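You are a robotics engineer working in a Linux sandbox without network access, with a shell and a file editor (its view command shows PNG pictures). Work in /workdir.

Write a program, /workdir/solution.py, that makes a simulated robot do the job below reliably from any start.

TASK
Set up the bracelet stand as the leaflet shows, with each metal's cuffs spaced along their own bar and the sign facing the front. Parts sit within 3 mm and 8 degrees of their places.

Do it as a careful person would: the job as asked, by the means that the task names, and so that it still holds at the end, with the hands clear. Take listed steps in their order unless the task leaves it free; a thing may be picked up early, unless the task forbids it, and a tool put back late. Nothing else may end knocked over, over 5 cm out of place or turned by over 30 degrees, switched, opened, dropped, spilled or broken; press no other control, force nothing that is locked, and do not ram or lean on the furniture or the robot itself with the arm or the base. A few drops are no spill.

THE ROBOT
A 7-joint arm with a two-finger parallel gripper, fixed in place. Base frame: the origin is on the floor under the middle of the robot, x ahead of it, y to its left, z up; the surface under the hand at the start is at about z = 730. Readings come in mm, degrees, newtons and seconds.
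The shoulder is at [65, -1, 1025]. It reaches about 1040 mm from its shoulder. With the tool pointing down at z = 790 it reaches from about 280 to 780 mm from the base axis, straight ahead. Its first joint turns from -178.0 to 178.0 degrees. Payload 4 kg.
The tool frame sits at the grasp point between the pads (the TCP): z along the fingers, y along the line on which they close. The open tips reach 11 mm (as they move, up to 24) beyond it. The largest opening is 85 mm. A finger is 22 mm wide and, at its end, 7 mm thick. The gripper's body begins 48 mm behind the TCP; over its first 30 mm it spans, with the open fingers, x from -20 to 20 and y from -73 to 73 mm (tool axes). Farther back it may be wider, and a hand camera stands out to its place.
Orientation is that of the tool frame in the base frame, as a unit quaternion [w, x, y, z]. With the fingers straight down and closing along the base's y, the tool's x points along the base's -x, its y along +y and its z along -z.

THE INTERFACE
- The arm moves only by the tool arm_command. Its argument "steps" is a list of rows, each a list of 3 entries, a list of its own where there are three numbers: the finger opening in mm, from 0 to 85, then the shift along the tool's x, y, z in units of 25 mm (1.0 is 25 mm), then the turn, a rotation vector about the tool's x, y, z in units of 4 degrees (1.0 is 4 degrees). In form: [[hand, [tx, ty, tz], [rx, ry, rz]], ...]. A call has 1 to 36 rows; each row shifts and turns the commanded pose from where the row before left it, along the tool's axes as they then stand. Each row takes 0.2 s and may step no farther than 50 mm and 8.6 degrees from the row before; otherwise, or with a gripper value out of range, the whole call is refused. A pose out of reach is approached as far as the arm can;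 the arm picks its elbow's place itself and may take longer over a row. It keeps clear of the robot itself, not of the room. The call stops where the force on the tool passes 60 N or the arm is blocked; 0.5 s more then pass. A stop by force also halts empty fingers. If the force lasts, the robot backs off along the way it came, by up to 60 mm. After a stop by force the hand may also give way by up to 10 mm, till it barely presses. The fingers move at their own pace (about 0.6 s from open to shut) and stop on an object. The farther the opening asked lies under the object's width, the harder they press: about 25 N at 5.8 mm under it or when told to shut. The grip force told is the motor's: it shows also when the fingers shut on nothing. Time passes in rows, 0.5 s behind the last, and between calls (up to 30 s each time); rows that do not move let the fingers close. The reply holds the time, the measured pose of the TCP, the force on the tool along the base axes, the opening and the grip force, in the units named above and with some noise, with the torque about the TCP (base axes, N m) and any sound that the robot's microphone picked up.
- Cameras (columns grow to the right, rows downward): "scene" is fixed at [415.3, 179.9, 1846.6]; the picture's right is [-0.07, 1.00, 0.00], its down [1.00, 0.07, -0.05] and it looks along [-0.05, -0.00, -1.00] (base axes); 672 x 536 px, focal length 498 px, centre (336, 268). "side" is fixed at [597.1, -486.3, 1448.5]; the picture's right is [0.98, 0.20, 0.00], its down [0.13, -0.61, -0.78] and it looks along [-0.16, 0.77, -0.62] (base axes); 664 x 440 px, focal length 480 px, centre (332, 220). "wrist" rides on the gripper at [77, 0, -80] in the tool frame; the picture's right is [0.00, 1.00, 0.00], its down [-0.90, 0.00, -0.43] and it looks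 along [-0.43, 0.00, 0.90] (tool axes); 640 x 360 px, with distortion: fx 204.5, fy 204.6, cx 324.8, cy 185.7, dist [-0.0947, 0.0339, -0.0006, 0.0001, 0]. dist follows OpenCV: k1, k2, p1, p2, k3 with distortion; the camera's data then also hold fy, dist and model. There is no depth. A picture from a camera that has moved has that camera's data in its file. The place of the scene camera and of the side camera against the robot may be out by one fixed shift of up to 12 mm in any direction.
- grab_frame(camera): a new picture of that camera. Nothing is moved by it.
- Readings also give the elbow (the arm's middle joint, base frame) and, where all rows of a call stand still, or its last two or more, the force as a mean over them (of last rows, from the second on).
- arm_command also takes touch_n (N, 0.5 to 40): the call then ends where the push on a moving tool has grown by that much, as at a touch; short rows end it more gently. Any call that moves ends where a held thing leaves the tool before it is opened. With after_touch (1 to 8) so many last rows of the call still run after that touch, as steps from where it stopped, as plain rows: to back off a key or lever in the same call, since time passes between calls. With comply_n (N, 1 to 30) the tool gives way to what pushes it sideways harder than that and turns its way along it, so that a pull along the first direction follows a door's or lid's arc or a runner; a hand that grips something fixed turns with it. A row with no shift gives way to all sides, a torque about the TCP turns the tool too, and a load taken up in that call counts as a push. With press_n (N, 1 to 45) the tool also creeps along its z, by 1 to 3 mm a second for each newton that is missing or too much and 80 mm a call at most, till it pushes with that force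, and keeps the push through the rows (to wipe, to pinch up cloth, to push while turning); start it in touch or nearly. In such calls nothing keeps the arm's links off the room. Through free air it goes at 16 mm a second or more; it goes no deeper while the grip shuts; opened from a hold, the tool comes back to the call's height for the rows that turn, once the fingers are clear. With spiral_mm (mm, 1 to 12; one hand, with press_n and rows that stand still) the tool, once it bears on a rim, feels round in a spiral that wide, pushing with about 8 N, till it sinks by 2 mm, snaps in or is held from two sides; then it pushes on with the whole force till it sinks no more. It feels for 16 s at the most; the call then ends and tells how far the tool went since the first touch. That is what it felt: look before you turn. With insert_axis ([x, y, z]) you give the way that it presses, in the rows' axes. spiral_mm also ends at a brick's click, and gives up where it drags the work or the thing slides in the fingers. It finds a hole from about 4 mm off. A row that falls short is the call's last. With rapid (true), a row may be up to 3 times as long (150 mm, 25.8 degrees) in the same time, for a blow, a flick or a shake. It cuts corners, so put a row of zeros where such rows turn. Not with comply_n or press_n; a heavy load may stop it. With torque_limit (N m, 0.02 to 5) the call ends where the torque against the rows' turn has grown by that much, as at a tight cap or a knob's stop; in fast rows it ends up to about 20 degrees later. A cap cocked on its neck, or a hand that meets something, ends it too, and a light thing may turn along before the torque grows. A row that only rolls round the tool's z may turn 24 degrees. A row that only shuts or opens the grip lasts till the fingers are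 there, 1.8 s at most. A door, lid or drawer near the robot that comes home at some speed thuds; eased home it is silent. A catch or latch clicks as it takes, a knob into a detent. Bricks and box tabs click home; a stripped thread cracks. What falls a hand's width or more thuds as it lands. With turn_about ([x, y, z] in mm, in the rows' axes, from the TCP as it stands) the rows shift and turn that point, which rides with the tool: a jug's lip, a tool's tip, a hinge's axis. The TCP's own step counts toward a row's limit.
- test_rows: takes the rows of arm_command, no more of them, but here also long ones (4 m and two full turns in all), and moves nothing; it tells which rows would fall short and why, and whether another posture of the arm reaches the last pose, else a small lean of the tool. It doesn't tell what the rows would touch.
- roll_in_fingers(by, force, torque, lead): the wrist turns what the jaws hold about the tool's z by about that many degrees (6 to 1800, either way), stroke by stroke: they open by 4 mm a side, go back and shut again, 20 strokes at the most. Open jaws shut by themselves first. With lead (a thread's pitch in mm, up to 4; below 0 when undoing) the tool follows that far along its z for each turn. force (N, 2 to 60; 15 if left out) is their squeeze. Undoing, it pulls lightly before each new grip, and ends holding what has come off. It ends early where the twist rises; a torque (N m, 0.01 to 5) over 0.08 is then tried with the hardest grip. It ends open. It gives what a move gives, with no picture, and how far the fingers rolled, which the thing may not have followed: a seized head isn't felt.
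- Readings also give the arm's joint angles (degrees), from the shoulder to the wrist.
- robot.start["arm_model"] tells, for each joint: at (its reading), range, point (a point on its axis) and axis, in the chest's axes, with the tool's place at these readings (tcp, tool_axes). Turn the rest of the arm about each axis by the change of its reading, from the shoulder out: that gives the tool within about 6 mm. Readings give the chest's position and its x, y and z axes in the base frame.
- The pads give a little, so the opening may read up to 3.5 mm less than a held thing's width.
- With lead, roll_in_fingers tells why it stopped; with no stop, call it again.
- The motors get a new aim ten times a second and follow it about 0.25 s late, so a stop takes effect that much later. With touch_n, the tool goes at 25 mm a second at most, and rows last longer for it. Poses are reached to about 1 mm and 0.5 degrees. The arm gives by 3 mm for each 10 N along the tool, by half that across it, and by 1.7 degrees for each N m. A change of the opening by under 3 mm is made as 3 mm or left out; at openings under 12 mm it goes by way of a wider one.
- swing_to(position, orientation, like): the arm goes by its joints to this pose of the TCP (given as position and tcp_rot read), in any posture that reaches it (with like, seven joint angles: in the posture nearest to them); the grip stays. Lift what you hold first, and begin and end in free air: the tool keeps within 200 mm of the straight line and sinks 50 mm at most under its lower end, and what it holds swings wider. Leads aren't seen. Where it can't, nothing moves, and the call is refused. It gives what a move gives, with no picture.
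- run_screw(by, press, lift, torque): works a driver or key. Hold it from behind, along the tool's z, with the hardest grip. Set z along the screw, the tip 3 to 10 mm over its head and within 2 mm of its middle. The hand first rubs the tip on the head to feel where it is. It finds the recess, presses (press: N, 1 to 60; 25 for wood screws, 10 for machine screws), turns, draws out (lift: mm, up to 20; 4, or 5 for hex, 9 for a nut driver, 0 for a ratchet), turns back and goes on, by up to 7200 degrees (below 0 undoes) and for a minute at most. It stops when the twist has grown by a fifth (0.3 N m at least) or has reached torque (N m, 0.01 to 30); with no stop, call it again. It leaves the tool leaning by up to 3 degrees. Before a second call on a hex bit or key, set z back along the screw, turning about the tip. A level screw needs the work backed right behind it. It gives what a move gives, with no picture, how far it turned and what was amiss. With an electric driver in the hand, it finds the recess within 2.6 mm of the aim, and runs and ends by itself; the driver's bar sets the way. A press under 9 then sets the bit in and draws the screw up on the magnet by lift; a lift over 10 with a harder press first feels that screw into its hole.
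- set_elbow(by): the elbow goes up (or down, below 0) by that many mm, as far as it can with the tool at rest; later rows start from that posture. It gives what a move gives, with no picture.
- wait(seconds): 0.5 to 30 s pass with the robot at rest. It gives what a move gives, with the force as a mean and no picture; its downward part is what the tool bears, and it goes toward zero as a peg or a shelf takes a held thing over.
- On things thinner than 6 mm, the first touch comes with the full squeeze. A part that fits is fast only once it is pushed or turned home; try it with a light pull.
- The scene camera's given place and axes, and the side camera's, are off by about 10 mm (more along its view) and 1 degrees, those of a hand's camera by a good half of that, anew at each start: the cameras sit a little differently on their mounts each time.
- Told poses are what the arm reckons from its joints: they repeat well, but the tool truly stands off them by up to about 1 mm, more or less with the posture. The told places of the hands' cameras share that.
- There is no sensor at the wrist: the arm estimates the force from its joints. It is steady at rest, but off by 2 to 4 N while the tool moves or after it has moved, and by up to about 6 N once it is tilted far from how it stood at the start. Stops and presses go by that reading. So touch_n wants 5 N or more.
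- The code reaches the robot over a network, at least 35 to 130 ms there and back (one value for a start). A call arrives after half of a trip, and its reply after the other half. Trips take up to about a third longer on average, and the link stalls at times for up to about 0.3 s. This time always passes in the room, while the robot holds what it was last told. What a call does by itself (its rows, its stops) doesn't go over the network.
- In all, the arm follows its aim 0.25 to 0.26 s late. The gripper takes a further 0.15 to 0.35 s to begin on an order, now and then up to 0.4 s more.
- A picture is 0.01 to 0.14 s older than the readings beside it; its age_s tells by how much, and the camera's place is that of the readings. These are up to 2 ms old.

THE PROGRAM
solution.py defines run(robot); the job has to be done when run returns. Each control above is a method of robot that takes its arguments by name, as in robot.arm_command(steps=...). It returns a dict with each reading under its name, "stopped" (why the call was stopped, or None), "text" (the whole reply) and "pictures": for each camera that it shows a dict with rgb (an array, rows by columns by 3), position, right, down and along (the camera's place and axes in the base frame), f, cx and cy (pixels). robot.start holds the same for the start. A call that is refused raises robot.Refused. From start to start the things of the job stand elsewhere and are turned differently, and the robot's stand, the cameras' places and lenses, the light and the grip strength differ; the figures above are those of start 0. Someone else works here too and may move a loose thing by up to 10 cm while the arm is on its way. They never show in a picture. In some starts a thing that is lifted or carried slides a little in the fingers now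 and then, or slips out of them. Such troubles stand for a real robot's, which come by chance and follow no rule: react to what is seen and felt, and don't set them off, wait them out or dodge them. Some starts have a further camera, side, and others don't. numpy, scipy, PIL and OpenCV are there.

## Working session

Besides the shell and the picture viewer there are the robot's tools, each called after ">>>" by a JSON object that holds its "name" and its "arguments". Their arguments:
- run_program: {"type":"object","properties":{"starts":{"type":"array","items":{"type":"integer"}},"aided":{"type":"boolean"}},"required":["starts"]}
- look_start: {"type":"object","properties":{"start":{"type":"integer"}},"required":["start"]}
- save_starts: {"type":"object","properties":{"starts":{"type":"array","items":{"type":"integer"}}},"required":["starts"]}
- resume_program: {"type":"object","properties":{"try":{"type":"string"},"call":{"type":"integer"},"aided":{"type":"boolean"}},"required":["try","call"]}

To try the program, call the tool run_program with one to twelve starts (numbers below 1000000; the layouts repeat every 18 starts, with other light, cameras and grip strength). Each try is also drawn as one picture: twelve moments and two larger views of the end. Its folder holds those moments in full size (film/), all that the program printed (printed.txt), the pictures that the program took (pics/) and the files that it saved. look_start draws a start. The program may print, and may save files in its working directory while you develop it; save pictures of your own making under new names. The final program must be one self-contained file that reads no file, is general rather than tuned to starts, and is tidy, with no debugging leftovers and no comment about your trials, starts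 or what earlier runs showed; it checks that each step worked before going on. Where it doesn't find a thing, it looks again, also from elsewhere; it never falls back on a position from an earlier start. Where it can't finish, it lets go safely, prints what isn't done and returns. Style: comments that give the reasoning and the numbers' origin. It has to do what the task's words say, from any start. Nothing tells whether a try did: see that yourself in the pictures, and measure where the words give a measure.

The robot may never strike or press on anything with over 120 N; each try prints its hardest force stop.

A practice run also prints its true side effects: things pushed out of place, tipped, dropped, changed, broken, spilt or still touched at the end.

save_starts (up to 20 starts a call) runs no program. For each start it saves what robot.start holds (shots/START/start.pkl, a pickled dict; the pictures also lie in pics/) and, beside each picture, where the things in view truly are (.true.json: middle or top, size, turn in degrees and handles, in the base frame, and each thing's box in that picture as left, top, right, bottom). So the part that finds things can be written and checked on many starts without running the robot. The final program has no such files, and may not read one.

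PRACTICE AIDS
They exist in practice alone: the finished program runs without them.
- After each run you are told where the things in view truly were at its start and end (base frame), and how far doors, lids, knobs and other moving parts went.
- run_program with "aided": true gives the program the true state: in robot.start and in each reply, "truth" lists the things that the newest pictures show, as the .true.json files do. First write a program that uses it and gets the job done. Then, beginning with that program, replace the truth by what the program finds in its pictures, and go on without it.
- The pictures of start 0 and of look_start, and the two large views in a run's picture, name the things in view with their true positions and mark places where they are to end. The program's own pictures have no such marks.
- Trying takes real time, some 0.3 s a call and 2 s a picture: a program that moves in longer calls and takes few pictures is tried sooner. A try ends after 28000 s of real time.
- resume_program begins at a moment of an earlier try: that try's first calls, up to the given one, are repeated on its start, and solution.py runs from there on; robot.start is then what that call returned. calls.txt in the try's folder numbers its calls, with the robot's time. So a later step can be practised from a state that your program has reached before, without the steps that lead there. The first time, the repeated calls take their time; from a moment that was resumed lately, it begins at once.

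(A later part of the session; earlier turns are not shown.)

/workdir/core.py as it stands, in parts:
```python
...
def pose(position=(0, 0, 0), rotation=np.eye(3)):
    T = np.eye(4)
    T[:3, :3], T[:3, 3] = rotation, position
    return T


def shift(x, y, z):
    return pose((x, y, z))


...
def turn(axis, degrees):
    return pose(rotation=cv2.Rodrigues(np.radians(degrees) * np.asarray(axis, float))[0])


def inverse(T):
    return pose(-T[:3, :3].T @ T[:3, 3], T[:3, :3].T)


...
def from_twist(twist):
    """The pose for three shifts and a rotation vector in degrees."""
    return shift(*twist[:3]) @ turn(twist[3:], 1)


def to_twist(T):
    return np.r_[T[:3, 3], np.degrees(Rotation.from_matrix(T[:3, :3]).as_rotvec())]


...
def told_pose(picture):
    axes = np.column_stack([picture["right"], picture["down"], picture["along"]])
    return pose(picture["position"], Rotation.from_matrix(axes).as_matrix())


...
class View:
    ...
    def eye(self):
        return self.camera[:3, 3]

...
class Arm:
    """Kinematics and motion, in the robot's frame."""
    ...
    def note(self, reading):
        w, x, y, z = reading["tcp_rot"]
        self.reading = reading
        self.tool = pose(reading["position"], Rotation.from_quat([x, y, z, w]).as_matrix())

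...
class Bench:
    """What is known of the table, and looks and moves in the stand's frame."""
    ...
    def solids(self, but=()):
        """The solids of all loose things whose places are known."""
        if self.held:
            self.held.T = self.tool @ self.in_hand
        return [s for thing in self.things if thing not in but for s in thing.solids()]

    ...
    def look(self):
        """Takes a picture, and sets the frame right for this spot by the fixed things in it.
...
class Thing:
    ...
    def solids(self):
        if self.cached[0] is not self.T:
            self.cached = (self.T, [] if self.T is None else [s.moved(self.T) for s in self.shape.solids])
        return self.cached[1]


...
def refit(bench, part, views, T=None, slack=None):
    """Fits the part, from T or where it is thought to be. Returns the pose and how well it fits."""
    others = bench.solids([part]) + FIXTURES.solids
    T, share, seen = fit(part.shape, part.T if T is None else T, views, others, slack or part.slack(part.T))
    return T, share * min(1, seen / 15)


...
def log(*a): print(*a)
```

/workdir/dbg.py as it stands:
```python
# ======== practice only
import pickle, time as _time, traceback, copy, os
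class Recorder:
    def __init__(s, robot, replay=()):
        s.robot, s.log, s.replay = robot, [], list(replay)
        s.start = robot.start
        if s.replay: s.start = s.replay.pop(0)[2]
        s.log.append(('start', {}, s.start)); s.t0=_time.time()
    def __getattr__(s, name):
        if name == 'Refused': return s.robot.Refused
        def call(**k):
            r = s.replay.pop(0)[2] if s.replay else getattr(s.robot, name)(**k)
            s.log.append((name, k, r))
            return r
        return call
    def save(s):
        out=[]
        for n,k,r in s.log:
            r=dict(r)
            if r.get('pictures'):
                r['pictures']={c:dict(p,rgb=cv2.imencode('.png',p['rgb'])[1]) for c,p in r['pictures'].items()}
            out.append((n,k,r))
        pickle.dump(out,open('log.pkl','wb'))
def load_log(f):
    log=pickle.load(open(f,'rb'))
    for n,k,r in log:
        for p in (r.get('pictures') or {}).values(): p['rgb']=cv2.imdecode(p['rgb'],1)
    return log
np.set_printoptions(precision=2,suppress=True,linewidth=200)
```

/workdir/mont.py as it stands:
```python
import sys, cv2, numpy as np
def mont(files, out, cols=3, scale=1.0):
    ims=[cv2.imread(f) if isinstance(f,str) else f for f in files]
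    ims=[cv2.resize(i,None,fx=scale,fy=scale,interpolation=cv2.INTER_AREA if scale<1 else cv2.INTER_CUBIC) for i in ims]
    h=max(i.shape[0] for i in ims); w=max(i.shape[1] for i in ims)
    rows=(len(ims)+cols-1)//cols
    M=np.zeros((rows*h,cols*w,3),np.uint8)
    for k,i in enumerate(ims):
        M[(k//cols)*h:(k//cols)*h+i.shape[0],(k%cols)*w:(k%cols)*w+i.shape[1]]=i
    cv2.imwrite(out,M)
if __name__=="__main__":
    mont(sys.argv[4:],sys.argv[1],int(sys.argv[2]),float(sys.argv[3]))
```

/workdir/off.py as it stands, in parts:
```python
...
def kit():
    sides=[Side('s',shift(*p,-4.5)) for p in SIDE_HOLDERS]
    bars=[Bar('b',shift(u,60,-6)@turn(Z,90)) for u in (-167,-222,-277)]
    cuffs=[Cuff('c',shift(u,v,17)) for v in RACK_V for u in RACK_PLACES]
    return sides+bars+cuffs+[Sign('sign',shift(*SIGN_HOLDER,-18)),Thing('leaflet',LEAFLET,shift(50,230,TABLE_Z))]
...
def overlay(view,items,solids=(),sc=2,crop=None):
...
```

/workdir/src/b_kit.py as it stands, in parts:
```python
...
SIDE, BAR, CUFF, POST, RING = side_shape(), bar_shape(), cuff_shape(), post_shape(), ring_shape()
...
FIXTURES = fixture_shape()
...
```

>>> {"name": "run_program", "arguments": {"starts": [0,7]}}

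```text
start 0: the program ran to its end; ended at 157 s after 92 calls; force stops 0; side effects: none; picture: runs/011_start0/film.png
truly, at the start (base frame, mm): stepped side middle [182.0, 583.0, 811.0], turned -45.0 degrees; stepped side middle [216.0, 549.0, 811.0], turned -45.0 degrees; velvet bar middle [245.0, 506.0, 751.0], turned 45.0 degrees; velvet bar middle [284.0, 467.0, 751.0], turned 45.0 degrees; velvet bar middle [323.0, 428.0, 751.0], turned 45.0 degrees; copper cuff middle [657.0, 52.0, 776.0], turned -45.0 degrees; copper cuff middle [552.0, 15.0, 776.0], turned -45.0 degrees; copper cuff middle [762.0, 88.0, 776.0], turned -45.0 degrees; brass cuff middle [620.0, -53.0, 776.0], turned -45.0 degrees; brass cuff middle [623.0, 86.0, 776.0], turned -45.0 degrees; brass cuff middle [728.0, 122.0, 776.0], turned -45.0 degrees; aluminium cuff middle [694.0, 156.0, 776.0], turned -45.0 degrees; aluminium cuff middle [691.0, 18.0, 776.0], turned -45.0 degrees; aluminium cuff middle [586.0, -19.0, 776.0], turned -45.0 degrees; shop sign middle [159.0, 363.0, 760.0], turned -45.0 degrees; ring post middle [684.0, 219.0, 776.0], turned 79.0 degrees
truly, at the end (base frame, mm): stepped side middle [328.0, 338.0, 816.0], turned -45.0 degrees; stepped side middle [470.0, 196.0, 816.0], turned -45.0 degrees; velvet bar middle [249.0, 508.0, 751.0], turned 45.0 degrees; velvet bar middle [399.0, 267.0, 848.0], turned -45.0 degrees; velvet bar middle [355.0, 223.0, 818.0], turned -45.0 degrees; copper cuff middle [657.0, 52.0, 776.0], turned -45.0 degrees; copper cuff middle [552.0, 15.0, 776.0], turned -45.0 degrees; copper cuff middle [762.0, 88.0, 776.0], turned -45.0 degrees; brass cuff middle [620.0, -53.0, 776.0], turned -45.0 degrees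; brass cuff middle [623.0, 86.0, 776.0], turned -45.0 degrees; brass cuff middle [728.0, 122.0, 776.0], turned -45.0 degrees; aluminium cuff middle [694.0, 156.0, 776.0], turned -45.0 degrees; aluminium cuff middle [691.0, 18.0, 776.0], turned -45.0 degrees; aluminium cuff middle [586.0, -19.0, 776.0], turned -45.0 degrees; shop sign middle [159.0, 363.0, 760.0], turned -45.0 degrees; ring post middle [684.0, 219.0, 776.0], turned 79.0 degrees
the arm stopped on its way: stopped in row 6: the held thing left the tool; the commanded pose is now the measured one

start 7: the program ran to its end; ended at 590 s after 366 calls; force stops 0; side effects: display sign is still touched; picture: runs/011_start7/film.png
truly, at the start (base frame, mm): stepped side middle [491.0, 334.0, 811.0], turned -90.0 degrees; stepped side middle [491.0, 286.0, 811.0], turned -90.0 degrees; velvet bar middle [481.0, 234.0, 751.0], turned 0.0 degrees; velvet bar middle [481.0, 179.0, 751.0], turned 0.0 degrees; velvet bar middle [481.0, 124.0, 751.0], turned 0.0 degrees; copper cuff middle [451.0, -378.0, 776.0], turned -90.0 degrees; copper cuff middle [351.0, -330.0, 776.0], turned -90.0 degrees; copper cuff middle [551.0, -426.0, 776.0], turned -90.0 degrees; brass cuff middle [351.0, -426.0, 776.0], turned -90.0 degrees; brass cuff middle [451.0, -330.0, 776.0], turned -90.0 degrees; brass cuff middle [551.0, -378.0, 776.0], turned -90.0 degrees; aluminium cuff middle [551.0, -330.0, 776.0], turned -90.0 degrees; aluminium cuff middle [451.0, -426.0, 776.0], turned -90.0 degrees; aluminium cuff middle [351.0, -378.0, 776.0], turned -90.0 degrees; shop sign middle [319.0, 194.0, 760.0], turned -90.0 degrees; ring post middle [643.0, 92.0, 767.0], turned -41.0 degrees
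truly, at the end (base frame, mm): stepped side middle [421.0, 57.0, 816.0], turned -90.0 degrees; stepped side middle [421.0, -143.0, 816.0], turned -90.0 degrees; velvet bar middle [483.0, -44.0, 878.0], turned -90.0 degrees; velvet bar middle [421.0, -43.0, 848.0], turned -90.0 degrees; velvet bar middle [359.0, -42.0, 818.0], turned -90.0 degrees; copper cuff middle [359.0, -43.0, 805.0], turned -89.0 degrees; copper cuff middle [359.0, 12.0, 805.0], turned -89.0 degrees; copper cuff middle [359.0, -99.0, 805.0], turned -90.0 degrees; brass cuff middle [419.0, 12.0, 835.0], turned -90.0 degrees; brass cuff middle [421.0, -43.0, 835.0], turned -89.0 degrees; brass cuff middle [420.0, -99.0, 835.0], turned -89.0 degrees; aluminium cuff middle [483.0, -99.0, 865.0], turned -90.0 degrees; aluminium cuff middle [483.0, -44.0, 865.0], turned -89.0 degrees; aluminium cuff middle [481.0, 11.0, 865.0], turned -87.0 degrees; shop sign middle [316.0, -45.0, 809.0], turned -90.0 degrees; ring post middle [381.0, -203.0, 782.0], turned -180.0 degrees
the sign does not go into its place
```

```bash
cd /workdir && cat runs/011_start7/log.txt | sed 's/  */ /g' | cut -c1-210 | grep -v "^\[[0-9]*\] *down False" | awk 'NR<42 || NR>68'; tail -4 runs/011_start0/log.txt
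```

```text
[20] survey 0.9578454332552693 [420.92 -43.18 756.85 0.06 -0.04 -90.09] [ 5.07 -2.46 5.84 0.04 0.21 0.22]
[22] side room 4.8 at [-329.07 69.93 -4.72 0.07 0.21 0.04] moved [-0.19 0.19 -0.31 -0.01 -0.17 -0.03] 0.95
[26] in hand [-0.39 0.67 0.18 0.11 0. -0.04] 0.9 124 9.4
[29] in hand [-0.36 0.56 0.07 0.13 -0.06 0.06] 0.92 118 8.6
[31] seat 0 False [-0.07 1. ] [0.46 0.69 1.32] [-2.4, -0.1, 0.4] [-27.6, 22.2, -4.0, 120.9, -4.9, 27.8, 28.0]
[34] placed [ 1.03 -0.02 0.5 -0.3 -0.18 -0.05] 0.9 75.8
[36] side room 4.8 at [-376.65 70.34 -4.38 0.22 0.05 -0.01] moved [-1.06 -0.02 -0.32 -0.17 0.05 0.53] 0.94
[40] in hand [-0.46 0.69 0.19 0.33 -0.29 0.17] 0.74 99 8.6
[43] in hand [-0.74 0.63 0.46 0.24 -0.41 0.11] 0.93 99 8.6
[45] seat 0 False [0.1 0.69] [0.22 0.43 1.84] [-1.1, -0.6, 4.0] [5.0, 24.5, -4.2, 115.2, 2.5, 40.3, -10.9]
[48] placed [0.39 0. 0.99 0.09 0.15 0.1 ] 0.9 98.5
[51] bar room 4.6 at [-167.1 60.34 -5.82 -2.46 -2.43 89.87] moved [ 0.28 0.5 0.19 0.2 0.02 -0.09] 0.88
[55] in hand [-0.44 0.59 0.13 -0.27 -2.53 0.42] 0.88 102 24.5
[60] in hand [-0.49 0.56 0.29 -0.25 -2.06 0.31] 0.92 102 24.5
[62] seat 0 False [-0.2 0.54] [0.71 0.87 2.64] [-1.4, -0.5, 7.6] [-5.1, 21.1, 16.0, 128.3, -10.8, 31.8, -60.6]
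[65] in hand [-0.51 0.59 0.24 -0.28 -2.05 0.28] 0.87 103 24.5
[67] seat 1 False [-1. 0.12] [0.17 0.58 2.31] [-3.2, 0.6, 7.2] [-5.1, 21.2, 16.3, 128.3, -11.0, 31.8, -60.2]
[70] in hand [-0.45 0.57 0.13 -0.25 -2.08 0.25] 0.93 102 24.5
[72] seat 2 False [-0.56 -0.19] [0.47 0.09 0.55] [-0.3, -1.3, 1.1] [-4.8, 21.3, 16.3, 128.5, -11.4, 31.5, -60.1]
[75] placed [-1.54 -0.26 1.22 0.24 -0.83 -0.12] 0.9 134.6
[79] bar room 4.6 at [-222.26 60.41 -5.91 1.36 1.6 90. ] moved [ 0.04 0.21 0.21 0.99 0.01 -0.02] 0.94
[83] in hand [-0.35 0.4 -1.46 -0.22 -0.78 0.35] 0.81 101 24.1
[88] in hand [-0.39 0.37 -1.73 -0.2 -0.39 0.25] 0.9 101 24.1
[90] seat 0 False [-0.35 -0.47] [ 0.25 -0.04 0.67] [0.6, -0.3, -0.3] [1.5, 22.5, 16.5, 117.1, -9.8, 41.5, -68.7]
[93] placed [ 0.44 -0.31 1.35 0.53 -0.42 -0.11] 0.97 161.8
[97] bar room 4.6 at [-277.25 60.48 -5.76 -0.2 -0.05 90.02] moved [ 0.4 0.24 0.09 -3.04 -0.04 -0.04] 0.95
[101] in hand [-0.28 0.42 -1.51 -0.24 -1.04 0.59] 0.84 101 24.1
[105] in hand [-0.3 0.42 -2.39 -0.25 -0.06 0.47] 0.88 101 24.1
[107] seat 0 False [-0.33 0.18] [0.66 0.32 1.16] [-1.5, 0.6, 1.6] [3.7, 26.0, 18.3, 103.4, -9.9, 52.0, -70.7]
[110] placed [ 0.47 -0.14 1.24 0.43 -0.33 0.04] 0.94 187.4
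[113] aluminium cuff room 4.7 at [335.21 -72.24 17.5 0.32 -0.37 0.04] moved [ 0.72 -2.45 0.32 -0.02 -0.41 0.24] 0.82
[117] in hand [ 2.69 -0.32 -0.25 0.3 1.83 -0.79] 0.47 51 13.0
[121] in hand [ 2.52 -0.35 -0.34 0.27 1.73 -0.78] 0.47 51 13.0
[123] seat 0 False [-0.97 0.6 ] [0.36 0.44 1.84] [-2.0, -0.1, 0.6] [-5.2, 24.3, -8.6, 109.8, 4.5, 45.9, -5.4]
[126] placed [ 0.68 -2.15 0.11 -0.04 0.41 2.22] 0.97 214.0
[129] aluminium cuff room 4.8 at [383.07 30.62 17.85 0.06 0.21 0.08] moved [ 0.16 0.56 -0.21 0. 0.08 0.62] 0.89
[133] in hand [-0.39 0.09 0.41 0.31 -0.88 -0.43] 0.86 49 13.0
[137] in hand [-0.07 0.07 -0.14 0.35 -0.39 -0.37] 0.87 47 13.0
[139] seat 0 False [-1. -0.06] [0.61 0.11 1.24] [-1.2, -0.9, 0.1] [-13.4, 24.7, -9.0, 109.3, 4.8, 46.3, 2.3]
[142] placed [ 1.24 0.29 0.51 0.01 -0.43 1.53] 0.98 240.1
[145] aluminium cuff room 4.8 at [287.14 130.2 17.7 0.05 0.01 0.04] moved [ 0.24 0.12 -0.24 -0. -0.03 0.44] 0.98
[242] seat 0 False [-1. -0.09] [-0.22 0.29 0.65] [-2.6, 1.7, 3.6] [-22.2, 22.2, -16.3, 135.1, 15.0, 24.2, -6.3]
[245] placed [-0.02 -1.63 -1.46 -0.13 -0.29 0.82] 1.0 400.7
[249] copper cuff room 4.8 at [383.18 130.32 17.54 0.33 -0.22 -0.04] moved [ 0.27 0.31 -0.2 -0. -0.75 0.24] 0.98
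[253] in hand [-0.92 0.35 0.24 0.11 0.04 0.17] 0.93 45 13.0
[258] in hand [-0.73 0.32 0.15 0.07 0.68 0.17] 0.96 45 13.0
[260] seat 0 False [-1. 0.07] [ 0.49 0.22 -0.16] [-1.1, -2.0, 2.8] [-32.0, 23.4, -15.0, 132.7, 13.7, 25.1, 6.1]
[263] placed [ 1.3 -1.08 -0.8 -0.03 -0.65 0.42] 0.97 429.5
[271] peg 2 0.7275862068965517 [(np.float64(84.8), np.float64(0.42), 78), (np.float64(20.6), np.float64(0.39), 88), (np.float64(25.2), np.float64(0.45), 88), (np.float64(27.6), np.float64(0.46), 89), (np.float6
[273] post room 4.8 at [-134.38 221.9 -14.13 -0.06 -0.2 135.88] moved [ 0.27 0.15 0.13 0.24 -0.52 -0. ] 0.86
[277] in hand [-1.1 0.45 0.69 0.45 1.3 -0.03] 0.72 87 16.6
[282] in hand [-1.79 0.39 2.07 0.13 5.69 -0.01] 0.59 96 16.6
[284] seat 0 False [-0.79 0.32] [0.49 0.33 1.63] [-1.0, 1.3, 7.6] [-23.5, 32.6, 12.6, 118.7, -13.9, 29.9, -43.9]
[287] placed [ 0.74 -0.03 0.48 0.1 -0.77 -0.04] 0.84 479.0
[290] ring room 4.5 at [433.06 67.07 -13.74 0.01 0. 75. ] moved [-0.34 0.36 -0.04 0.01 -0. -0. ] 0.82
[294] in hand [-1.88 0.22 1.16 -0.15 0.28 -0.01] 0.91 45 21.6
[298] in hand [-1.5 0.15 1.03 -0.1 -0.89 -0.01] 0.84 70 21.6
[300] seat 0 False [-0.58 0.18] [ 1.02 -0.1 1.29] [-1.2, -0.3, 0.9] [-13.2, 31.0, 17.5, 126.1, -5.2, 17.5, -42.4]
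[303] placed [ 1.31 0.38 -0.89 0.23 0.31 -0.03] 0.59 504.3
[307] ring room 4.6 at [202.81 127.16 -13.95 0. -0.02 15. ] moved [-0.55 -0. -0.04 0. -0.02 -0. ] 0.79
[311] in hand [-1.16 -0.06 -1.92 0.04 -0.58 0. ] 0.83 6 22.0
[314] in hand [-0.77 0.2 1.3 -0.13 -1.72 -0.01] 0.79 67 22.0
[316] seat 0 False [-1. 0.03] [ 0.3 -0.86 1.44] [-0.6, -1.7, 1.6] [-23.9, 31.8, 12.0, 118.3, -12.2, 31.2, -30.1]
[319] placed [-0.64 -0.5 -0.04 0.18 -0.14 -0.04] 0.67 525.9
[323] sign room 4.1 at [-237.05 -102.36 -17.88 -0.39 -0. -0.06] moved [ 0.15 -0.45 -0.07 0.26 0. -0.09] 1.0
[327] in hand [-0.84 0.26 0.94 -0.11 -0.7 0.04] 0.95 66 6.1
[332] in hand [-0.67 0.26 0.57 0. -0.53 -0.03] 0.93 87 6.1
[334] seat 0 False [-1. 1.] [ 0.98 -0.15 2.88] [-1.3, 0.5, 7.7] [-0.2, 21.0, 19.4, 138.4, -17.4, 22.0, -55.4]
[339] in hand [-1.06 0.28 0.35 0.02 0.13 0.03] 1.0 92 6.1
[341] seat 1 False [-1. 1.] [-0.3 -0.6 2.74] [-1.0, 1.7, 3.2] [-1.8, 21.1, 17.8, 138.3, -17.1, 22.3, -55.6]
[346] in hand [-1.02 0.28 0.24 0.04 0.17 0.01] 1.0 92 6.1
[348] seat 2 False [-1. 1.] [ 1.73 -0.23 3.41] [-3.0, -1.8, 5.5] [1.8, 21.4, 22.3, 138.3, -20.1, 22.9, -52.6]
[354] in hand [-1.25 0.26 0.47 -0.01 0.45 0.06] 1.0 93 6.1
[356] seat 3 False [-1. 1.] [-0.12 -0.79 3.13] [-1.1, 0.6, 6.0] [0.9, 21.3, 20.8, 138.4, -18.9, 22.6, -54.0]
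[362] in hand [-1.26 0.27 0.43 0.04 0.62 0.02] 1.0 94 6.1
[364] seat 4 False [-1. 1.] [ 1.15 -0.66 2.84] [-2.7, -0.2, 5.0] [3.8, 21.5, 24.9, 138.6, -22.9, 22.9, -49.4]
[82]   placed [ 0.52  0.08  0.64  0.42 -0.4  -0.16] 0.96 143.9
[86] bar room 4.6 at [-277.45   60.38   -6.21    1.66    1.94   89.99] moved [0.37 0.09 0.31 0.11 0.05 0.01] 0.93
[88]   down False [ 0.01  0.    0.27 -0.14  0.09  0.  ] [0.7, -0.8, 2.1] [67.0, 50.9, -0.7, 82.0, -2.0, 46.4, -21.2]
[90]   in hand [ 0.56  0.26 -2.93 -0.17 -0.4  -0.07] 0.8 83 24.1
```

View /workdir/runs/011_start7/film.png

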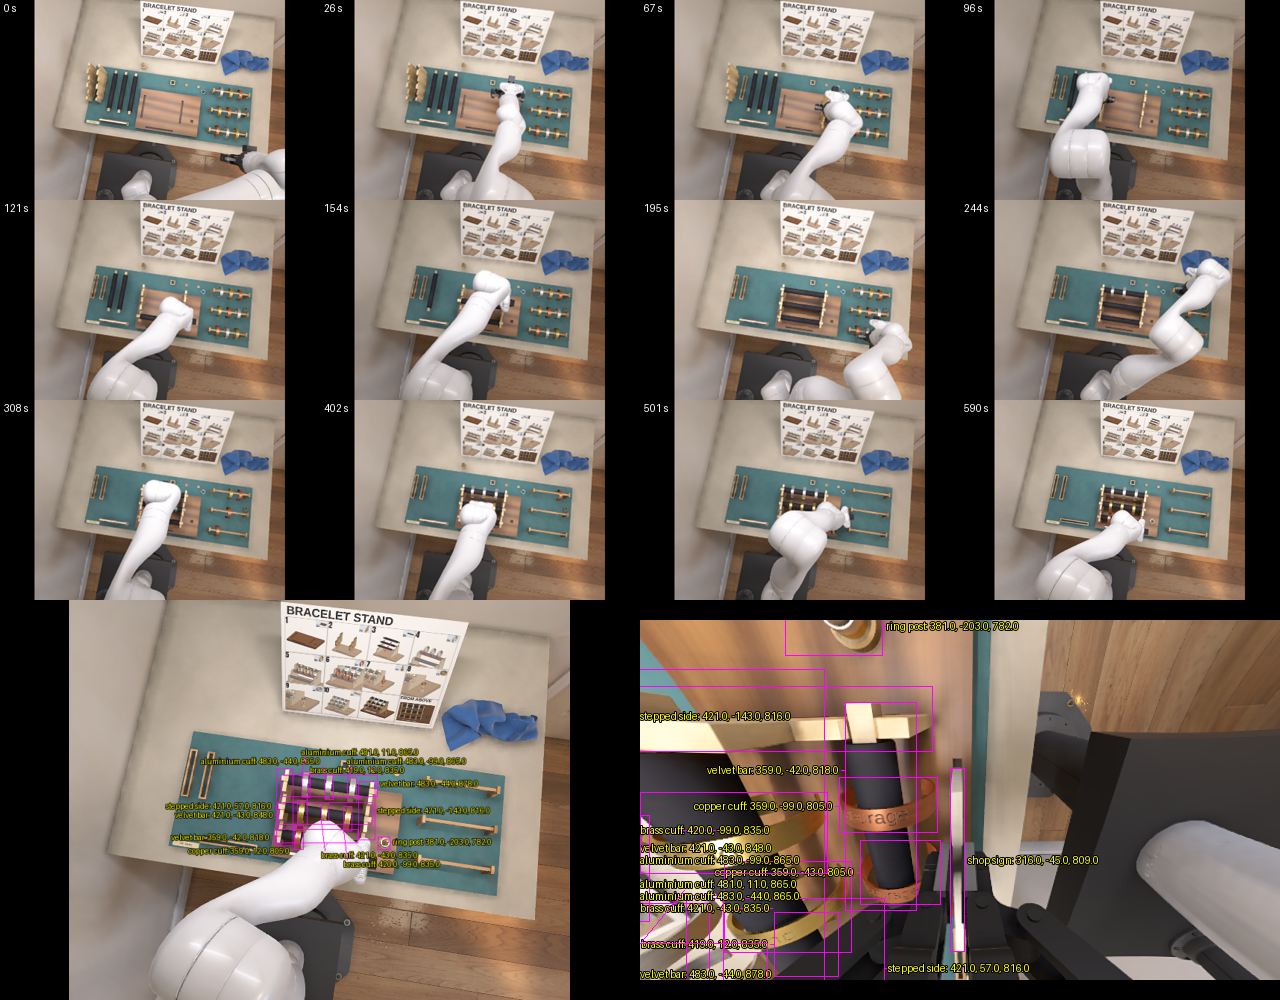

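```bash
cd /workdir && cat > t8.py <<'E'
from off import *
log_=load_log(sys.argv[1]+'/log.pkl'); lo,hi=int(sys.argv[2]),int(sys.argv[3])
class R: start=log_[0][2]
b=Bench(R); arm=b.arm
F=from_twist(np.array([float(x) for x in open(sys.argv[1]+'/log.txt').readline().split('[')[2].split(']')[0].split()]))
aim=arm.aim
for k,(n,a,r) in enumerate(log_):
    if n=='start': continue
    if n=='swing_to':
        w,x,y,z=a['orientation']; aim=pose(a['position'],Rotation.from_quat([x,y,z,w]).as_matrix())
    if n=='arm_command':
        a0=aim
        for o,t,q in a['steps']: aim=aim@from_twist(np.r_[np.array(t)*25,np.array(q)*4])
    if n=='grab_frame':
        if 'wrist' not in r['pictures']: continue
        tool=told_pose(r['pictures']['wrist'])@inverse(b.told_mount)
    else:
        arm.note(r); tool=arm.tool
        if r['stopped']: aim=tool
    if lo<=k<=hi:
        e=F[:3,:3].T@(tool-aim)[:3,3]; rot=F[:3,:3].T@aim[:3,:3]@to_twist(inverse(aim)@tool)[3:]
        print(k,n[:5],len(a.get('steps',())),'aim',(inverse(F)@aim)[:3,3].round(1),'err',e.round(1),rot.round(1),F[:3,:3].T@r['ft_force'] if 'ft_force' in r else '',r.get('clock',''),r.get('stopped') or '')
E
python3 t8.py runs/011_start7 318 343 | sed 's/  */ /g'; python3 t8.py runs/011_start7 112 125 | sed 's/  */ /g'; python3 t8.py runs/011_start0 88 93| sed 's/  */ /g'
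```

```text
318 arm_c 6 aim [160.7 -39.8 97.6] err [-0.7 -0.6 2.6] [-0.5 -0.4 0. ] [ 0.2 -0.3 0.3] 525.9 
319 grab_ 0 aim [160.7 -39.8 97.6] err [-0.5 -1. 2.9] [-0.3 -0.5 0. ] 
320 arm_c 3 aim [161.1 -40.1 154.5] err [-0.6 -0.9 3.1] [-0.5 -0.4 0. ] [0.6 0.5 0.4] 527.8 
321 arm_c 11 aim [-208.1 -103.6 156.8] err [-1.3 -0.8 1.4] [-0.4 -0.5 0.1] [ 1.1 -1.5 1.1] 530.7 
322 arm_c 3 aim [-208.5 -103.3 97.1] err [-0.3 -0.8 0.3] [-0.5 -0.6 0.1] [-0.1 -2.1 1.8] 531.9 
323 grab_ 0 aim [-208.5 -103.3 97.1] err [-0.1 -1. 0.1] [-0.5 -0.6 0. ] 
324 arm_c 5 aim [-208.4 -103.9 49.7] err [ 0.4 -1.2 -0.1] [-0.2 -0.3 0.2] [ 1.3 -1.3 0.4] 534.5 
325 arm_c 2 aim [-209.4 -102.9 41.7] err [-0.2 -1. 0.5] [-0.2 -0.3 0.2] [ 0.8 -3.2 2.4] 535.4 
326 arm_c 1 aim [-209.4 -102.9 41.7] err [-0.3 -0.8 0.7] [-0.1 -0.3 0.2] [ 0.9 -3.2 2.4] 536.6 
327 grab_ 0 aim [-209.4 -102.9 41.7] err [ 0.1 -1. 0.8] [-0.1 -0.4 0.1] 
328 arm_c 6 aim [-208.1 -104.1 96.7] err [-0.4 -0.1 0.9] [-0.1 -0.3 0.2] [ 0.1 -0.8 -0.3] 538.5 
329 arm_c 4 aim [-207.8 -104.3 149.4] err [-0.5 -0.4 1.1] [-0.1 -0.3 0.2] [ 0. -1.7 -0.6] 540.3 
330 arm_c 11 aim [ 29.3 -106. 148. ] err [-0.2 0.1 2.3] [-0.2 -0.4 0. ] [ 0.5 -0.2 0.3] 543.3 
331 arm_c 4 aim [ 28.9 -105.8 89. ] err [ 0.3 -0.7 2.3] [-0.2 -0.4 0. ] [ 0.4 -1. 0.1] 544.8 
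332 grab_ 0 aim [ 28.9 -105.8 89. ] err [ 0.5 -0.7 2.3] [-0.1 -0.4 0. ] 
333 arm_c 3 aim [ 29.8 -105.9 66.7] err [ 0.2 -1. 2.2] [-0.2 -0.3 0.1] [ 1.7 -0.9 1.2] 546.4 
334 arm_c 10 aim [ 28.6 -103.6 55.7] err [ 0.7 -1.1 3.8] [ 0.1 -0.8 -0. ] [-0.5 -1.29 7.7 ] 548.9 
335 arm_c 4 aim [ 28.8 -103.8 89.7] err [ 0.3 -0.9 2.7] [ 0. -0.4 0.1] [ 0.9 -0.2 -0.4] 550.3 
336 arm_c 4 aim [ 29. -104.1 133.7] err [ 0. -0.4 2.6] [-0.1 -0.4 -0. ] [ 0.8 -1.3 1. ] 551.7 
337 arm_c 2 aim [ 29.9 -106.2 133.7] err [-0.8 -0.1 2.2] [-0.5 -0.4 0. ] [-0.6 -1.1 -0.9] 552.7 
338 arm_c 4 aim [ 29.6 -106. 91.6] err [ 0.2 -0.5 2.5] [-0.5 -0.3 -0.2] [-0.9 -1.1 0.4] 554.1 
339 grab_ 0 aim [ 29.6 -106. 91.6] err [ 0.4 -0.6 2.6] [-0.4 -0.3 -0.1] 
340 arm_c 2 aim [ 29.5 -106.2 68.3] err [ 0.3 -1.1 2.9] [-0.4 -0.3 -0.2] [ 1.5 -0.4 0.3] 555.7 
341 arm_c 10 aim [ 28.5 -104. 55.4] err [-0.6 -1.5 3.7] [-0.2 -0.4 -0.1] [-1.7 -1. 3.2] 558.3 
342 arm_c 4 aim [ 28.8 -104.2 91.3] err [ 0.1 -1.2 2.3] [-0.2 -0.4 -0.2] [ 0.8 -0.4 0.5] 559.6 
343 arm_c 4 aim [ 29. -104.4 133.5] err [-0.3 -0.8 2.8] [-0.2 -0.4 -0.2] [ 1.4 -2.2 -0.1] 561.1 
112 arm_c 1 aim [333.9 -96.4 94.8] err [2.1 1.6 1.8] [-0.2 -0. 0.2] [ 3. -0.49 1.5 ] 192.0 
113 grab_ 0 aim [333.9 -96.4 94.8] err [2. 1.8 1.6] [ 0.1 -0.1 0.2] 
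114 arm_c 5 aim [335.2 -98. 41.4] err [1.9 1.4 1.2] [-0.1 0.2 0.4] [ 2.9 -0.79 1.8 ] 194.8 
115 arm_c 2 aim [334.2 -99. 33.4] err [2.4 1.8 1.2] [0.1 0.2 0.3] [ 1.8 -1.5 -0.5] 195.8 
116 arm_c 1 aim [334.2 -99. 33.4] err [2.5 1.9 1.3] [0.1 0.2 0.3] [ 2. -1.9 -0.4] 197.2 
117 grab_ 0 aim [334.2 -99. 33.4] err [2.8 2. 1.3] [0.1 0.2 0.4] 
118 arm_c 7 aim [335.3 -98.1 95.4] err [2.5 1.7 1.7] [0.1 0.2 0.3] [ 0.2 -0.9 0.1] 199.2 
119 arm_c 5 aim [335.3 -98.1 169.9] err [2.3 1.6 1.8] [0.1 0.2 0.3] [ 0.5 -0.5 2. ] 201.2 
120 arm_c 17 aim [-54.9 36.8 197.4] err [ 1.4 -0.7 1.7] [0.3 0.2 0.4] [ 3.5 -1.79 0. ] 205.1 
121 grab_ 0 aim [-54.9 36.8 197.4] err [ 1.8 -0.7 1.8] [0.3 0.2 0.4] 
122 arm_c 2 aim [-54.6 36.6 180.1] err [ 1. -0.6 1.3] [0.2 0.4 0.4] [ 0. -1.6 1.1] 206.5 
123 arm_c 19 aim [-55.6 37.2 123.4] err [ 1.3 -0.2 1.8] [0.3 0.4 0.4] [ 0.1 -2. 0.6] 210.9 
124 arm_c 1 aim [-55.6 37.2 123.4] err [ 1.3 -0.2 1.8] [0.3 0.4 0.4] [ 0.1 -2. 0.7] 212.0 
125 arm_c 7 aim [-55.6 37.2 185.4] err [ 1.6 -0.7 1.5] [0.3 0.4 0.4] [ 1.21 -3.6 0.8 ] 214.0 
88 arm_c 2 aim [-276.3 85.1 11.3] err [-0.2 -0.1 -0.3] [ 0.1 -0.1 -0. ] [ 1.06 -0.07 2.1 ] 153.9 
89 arm_c 1 aim [-276.3 85.1 11.3] err [-0.2 -0.2 -0.3] [ 0.1 -0.1 -0. ] [-0.07 0.92 3.3 ] 155.1 
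90 grab_ 0 aim [-276.3 85.1 11.3] err [ 0. -0.4 -0.1] [ 0.1 -0.2 -0. ] 
91 arm_c 6 aim [-276.1 84.6 62.9] err [0. 0. 0.] [0. 0. 0.] [ 0.21 0.07 -0.3 ] 156.7 stopped in row 6: the held thing left the tool; the commanded pose is now the measured one
92 grab_ 0 aim [-276.1 84.6 62.9] err [0.1 0.1 0.5] [ 0. 0. -0.] 
```

```bash
cd /workdir && cat > t9.py <<'E'
from off import *
log_=load_log(sys.argv[1]+'/log.pkl')
class R: start=log_[0][2]
for se in ('keep','before','after'):
  for sw in ('asked','after'):
    b=Bench(R); arm=b.arm; aim=arm.aim; E=[]
    for k,(n,a,r) in enumerate(log_):
        if n in('start','grab_frame'): continue
        before=arm.tool; arm.note(r)
        if n=='swing_to':
            w,x,y,z=a['orientation']; aim=pose(a['position'],Rotation.from_quat([x,y,z,w]).as_matrix()) if sw=='asked' else arm.tool
        if n=='set_elbow': aim={'keep':aim,'before':before,'after':arm.tool}[se]
        if n=='arm_command':
            for o,t,q in a['steps']: aim=aim@from_twist(np.r_[np.array(t)*25,np.array(q)*4])
            if r['stopped']: aim=arm.tool
            E.append(np.r_[(arm.tool-aim)[:3,3],to_twist(inverse(aim)@arm.tool)[3:]])
    E=np.array(E); print(se,sw,np.sqrt((E**2).mean(0)),E.mean(0))
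print([k for k,x in enumerate(log_) if x[0]=='set_elbow']); print([x[2]['text'][:200] for x in log_ if x[0] in('set_elbow','swing_to')][:2])
E
python3 t9.py runs/011_start7
```

```text
keep asked [1.04 1.02 1.61 0.24 0.25 0.24] [ 0.1  -0.58  1.17 -0.09  0.03 -0.11]
keep after [1.53 1.43 2.16 0.26 0.3  0.23] [ 0.7  -0.97  1.84 -0.07  0.16 -0.11]
before asked [1.54 0.89 1.51 0.26 0.25 0.18] [ 0.9  -0.48  1.   -0.02  0.07  0.03]
before after [1.55 0.89 1.51 0.26 0.26 0.18] [ 0.9  -0.48  1.01 -0.02  0.07  0.03]
after asked [1.47 0.86 1.38 0.24 0.24 0.18] [ 0.86 -0.46  0.81 -0.07  0.04  0.03]
after after [1.47 0.86 1.39 0.24 0.24 0.18] [ 0.87 -0.46  0.81 -0.07  0.05  0.03]
[5, 8, 19, 353, 361]
['clock: 7.8\nposition: [264.7, -387.7, 1059.6]\ntcp_rot: [0.001, 0.884, -0.467, -0.002]\nft_force: [-2.5, 0.3, 1.9]\nmoment: [-0.02, -0.38, 0.02]\ngripper_width: 85.3\ngripper_force: 0.1\njoint angles: [-63.3', 'clock: 15.5\nposition: [451.2, 203.6, 917.9]\ntcp_rot: [0.002, 1.0, 0.0, 0.001]\nft_force: [-1.7, -1.3, 0.5]\nmoment: [0.29, -0.28, 0.09]\ngripper_width: 85.3\ngripper_force: 0.1\njoint angles: [19.0, 26.3, ']
```

```bash
cd /workdir && cat > t9.py <<'E'
from off import *
from scipy.optimize import least_squares
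log_=load_log(sys.argv[1]+'/log.pkl'); lo,hi=int(sys.argv[2]),int(sys.argv[3])
class R: start=log_[0][2]
arm=Arm(R)
def chain(rnd,mode):
    arm.note(log_[lo][2]); A0=arm.tool; P=np.eye(4); out=[]
    for n,a,r in log_[lo+1:hi]:
        if n!='arm_command': continue
        for o,t,q in a['steps']:
            t,q=np.array(t),np.array(q)
            if rnd: t,q=t.round(rnd),q.round(rnd)
            P=P@(from_twist(np.r_[t*25,q*4]) if mode==0 else turn(q*4,1)@pose(t*25))
        arm.note(r); out.append((P,arm.tool))
    return A0,out
for rnd in (0,2,3):
  for mode in (0,):
    A0,out=chain(rnd,mode)
    def res(x): return np.array([np.r_[(T-A0@from_twist(x)@P)[:3,3],3*to_twist(inverse(A0@from_twist(x)@P)@T)[3:]] for P,T in out])
    s=least_squares(lambda x:res(x).ravel(),np.zeros(6),loss='soft_l1')
    print(rnd,mode,s.x,np.sqrt((res(s.x)**2).mean(0)))
    if rnd==0: print(res(s.x)[::14].round(1))
E
python3 t9.py runs/011_start7 19 352
```

```text
0 0 [ 0.79 -1.31 -0.24  0.05 -0.04  0.  ] [0.72 0.54 0.77 0.46 0.44 0.52]
[[ 1.2  1.  -0.8 -1.1 -0.4  1.1]
 [ 1.4  0.5  0.6 -0.3  0.3  0.9]
 [-0.   0.6 -0.5  0.2 -0.1  0. ]
 [ 0.7  0.  -0.3  0.7 -0.3  0.2]
 [ 0.5  0.4  0.2 -0.4 -0.3  0.7]
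 [ 0.1 -0.5  0.4  0.5 -0.1 -0.6]
 [ 0.2 -0.7  0.3  0.3  0.  -0.7]
 [ 0.8 -0.6  1.5 -0.1 -0.5  0.3]
 [-0.3 -0.5  0.2  0.4  0.5  0.2]
 [ 1.  -0.   0.   0.5  0.8 -0.1]
 [ 0.8  0.6 -0.3  0.8 -0.4 -0.5]
 [-0.1  0.1 -1.2  1.   0.9 -0.1]
 [ 0.5  0.6 -0.2  0.1  0.1 -0.1]
 [ 0.  -0.1 -1.   0.3  0.  -0.4]
 [-0.7 -0.6 -0.5 -0.1  0.2  0.7]
 [-0.5  1.2 -0.3 -0.5 -0.4  0.6]
 [-1.4 -0.1  0.7 -0.3 -0.1 -0.1]
 [-1.2 -0.5  2.1  1.2  1.5  0. ]
 [-0.7 -0.5  0.8  0.  -0.2  0.8]]
2 0 [-0.95 -0.23 11.07  0.08 -0.44  0.41] [2.47 4.05 5.2  0.74 0.56 2.01]
3 0 [ 0.34 -1.55  0.41  0.03 -0.05 -0.02] [0.84 0.72 1.1  0.45 0.44 0.53]
```

```bash
cd /workdir && cat >> off.py <<'E'
def restore(run):
    """bench with frame and mount of a run, and its log"""
    log_=load_log(f'/workdir/runs/{run}/log.pkl')
    class R: start=log_[0][2]
    b=Bench(R); b.things=kit()
    l=[x for x in open(f'/workdir/runs/{run}/log.txt') if 'survey' in x][0].split('[')
    F,M=[from_twist(np.array([float(x) for x in s.split(']')[0].split()])) for s in l[2:4]]
    b.frame=b.surveyed_frame=F; b.mount_error=M
    def at(k):
        for n,a,r in log_[:k+1][::-1]:
            if 'gripper_width' in r: b.arm.note(r); break
        class Rb:
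            def grab_frame(camera): return log_[k][2]
        b.robot=Rb
        return b.look()
    return b,log_,at
E
cat > t10.py <<'E'
from off import *
b,L,at=restore('011_start7'); b.things=b.things[5:]
v=at(113); print(to_twist(inverse(b.surveyed_frame)@b.frame))
c=b.things[1]; ims=[]
for dv in (0,-2.2):
    T0=shift(0,dv,0.6)@c.T; T,s=refit(b,c,[v],T0); print(to_twist(T),s)
    ims.append(overlay(v,[(CUFF,T0),(FIXTURES,np.eye(4))],b.solids(),sc=4,crop=(c.T[:3,3],80)))
mont(ims,'v/a.png',2,1)
E
python3 t10.py
```

```text
[-0.05 -0.05  0.16  0.02  0.05  0.06]
[335.22 -72.98  18.02  -0.02  -0.39   0.09] 0.78125
[335.23 -74.06  17.9   -0.01  -0.41   0.1 ] 0.828125
```

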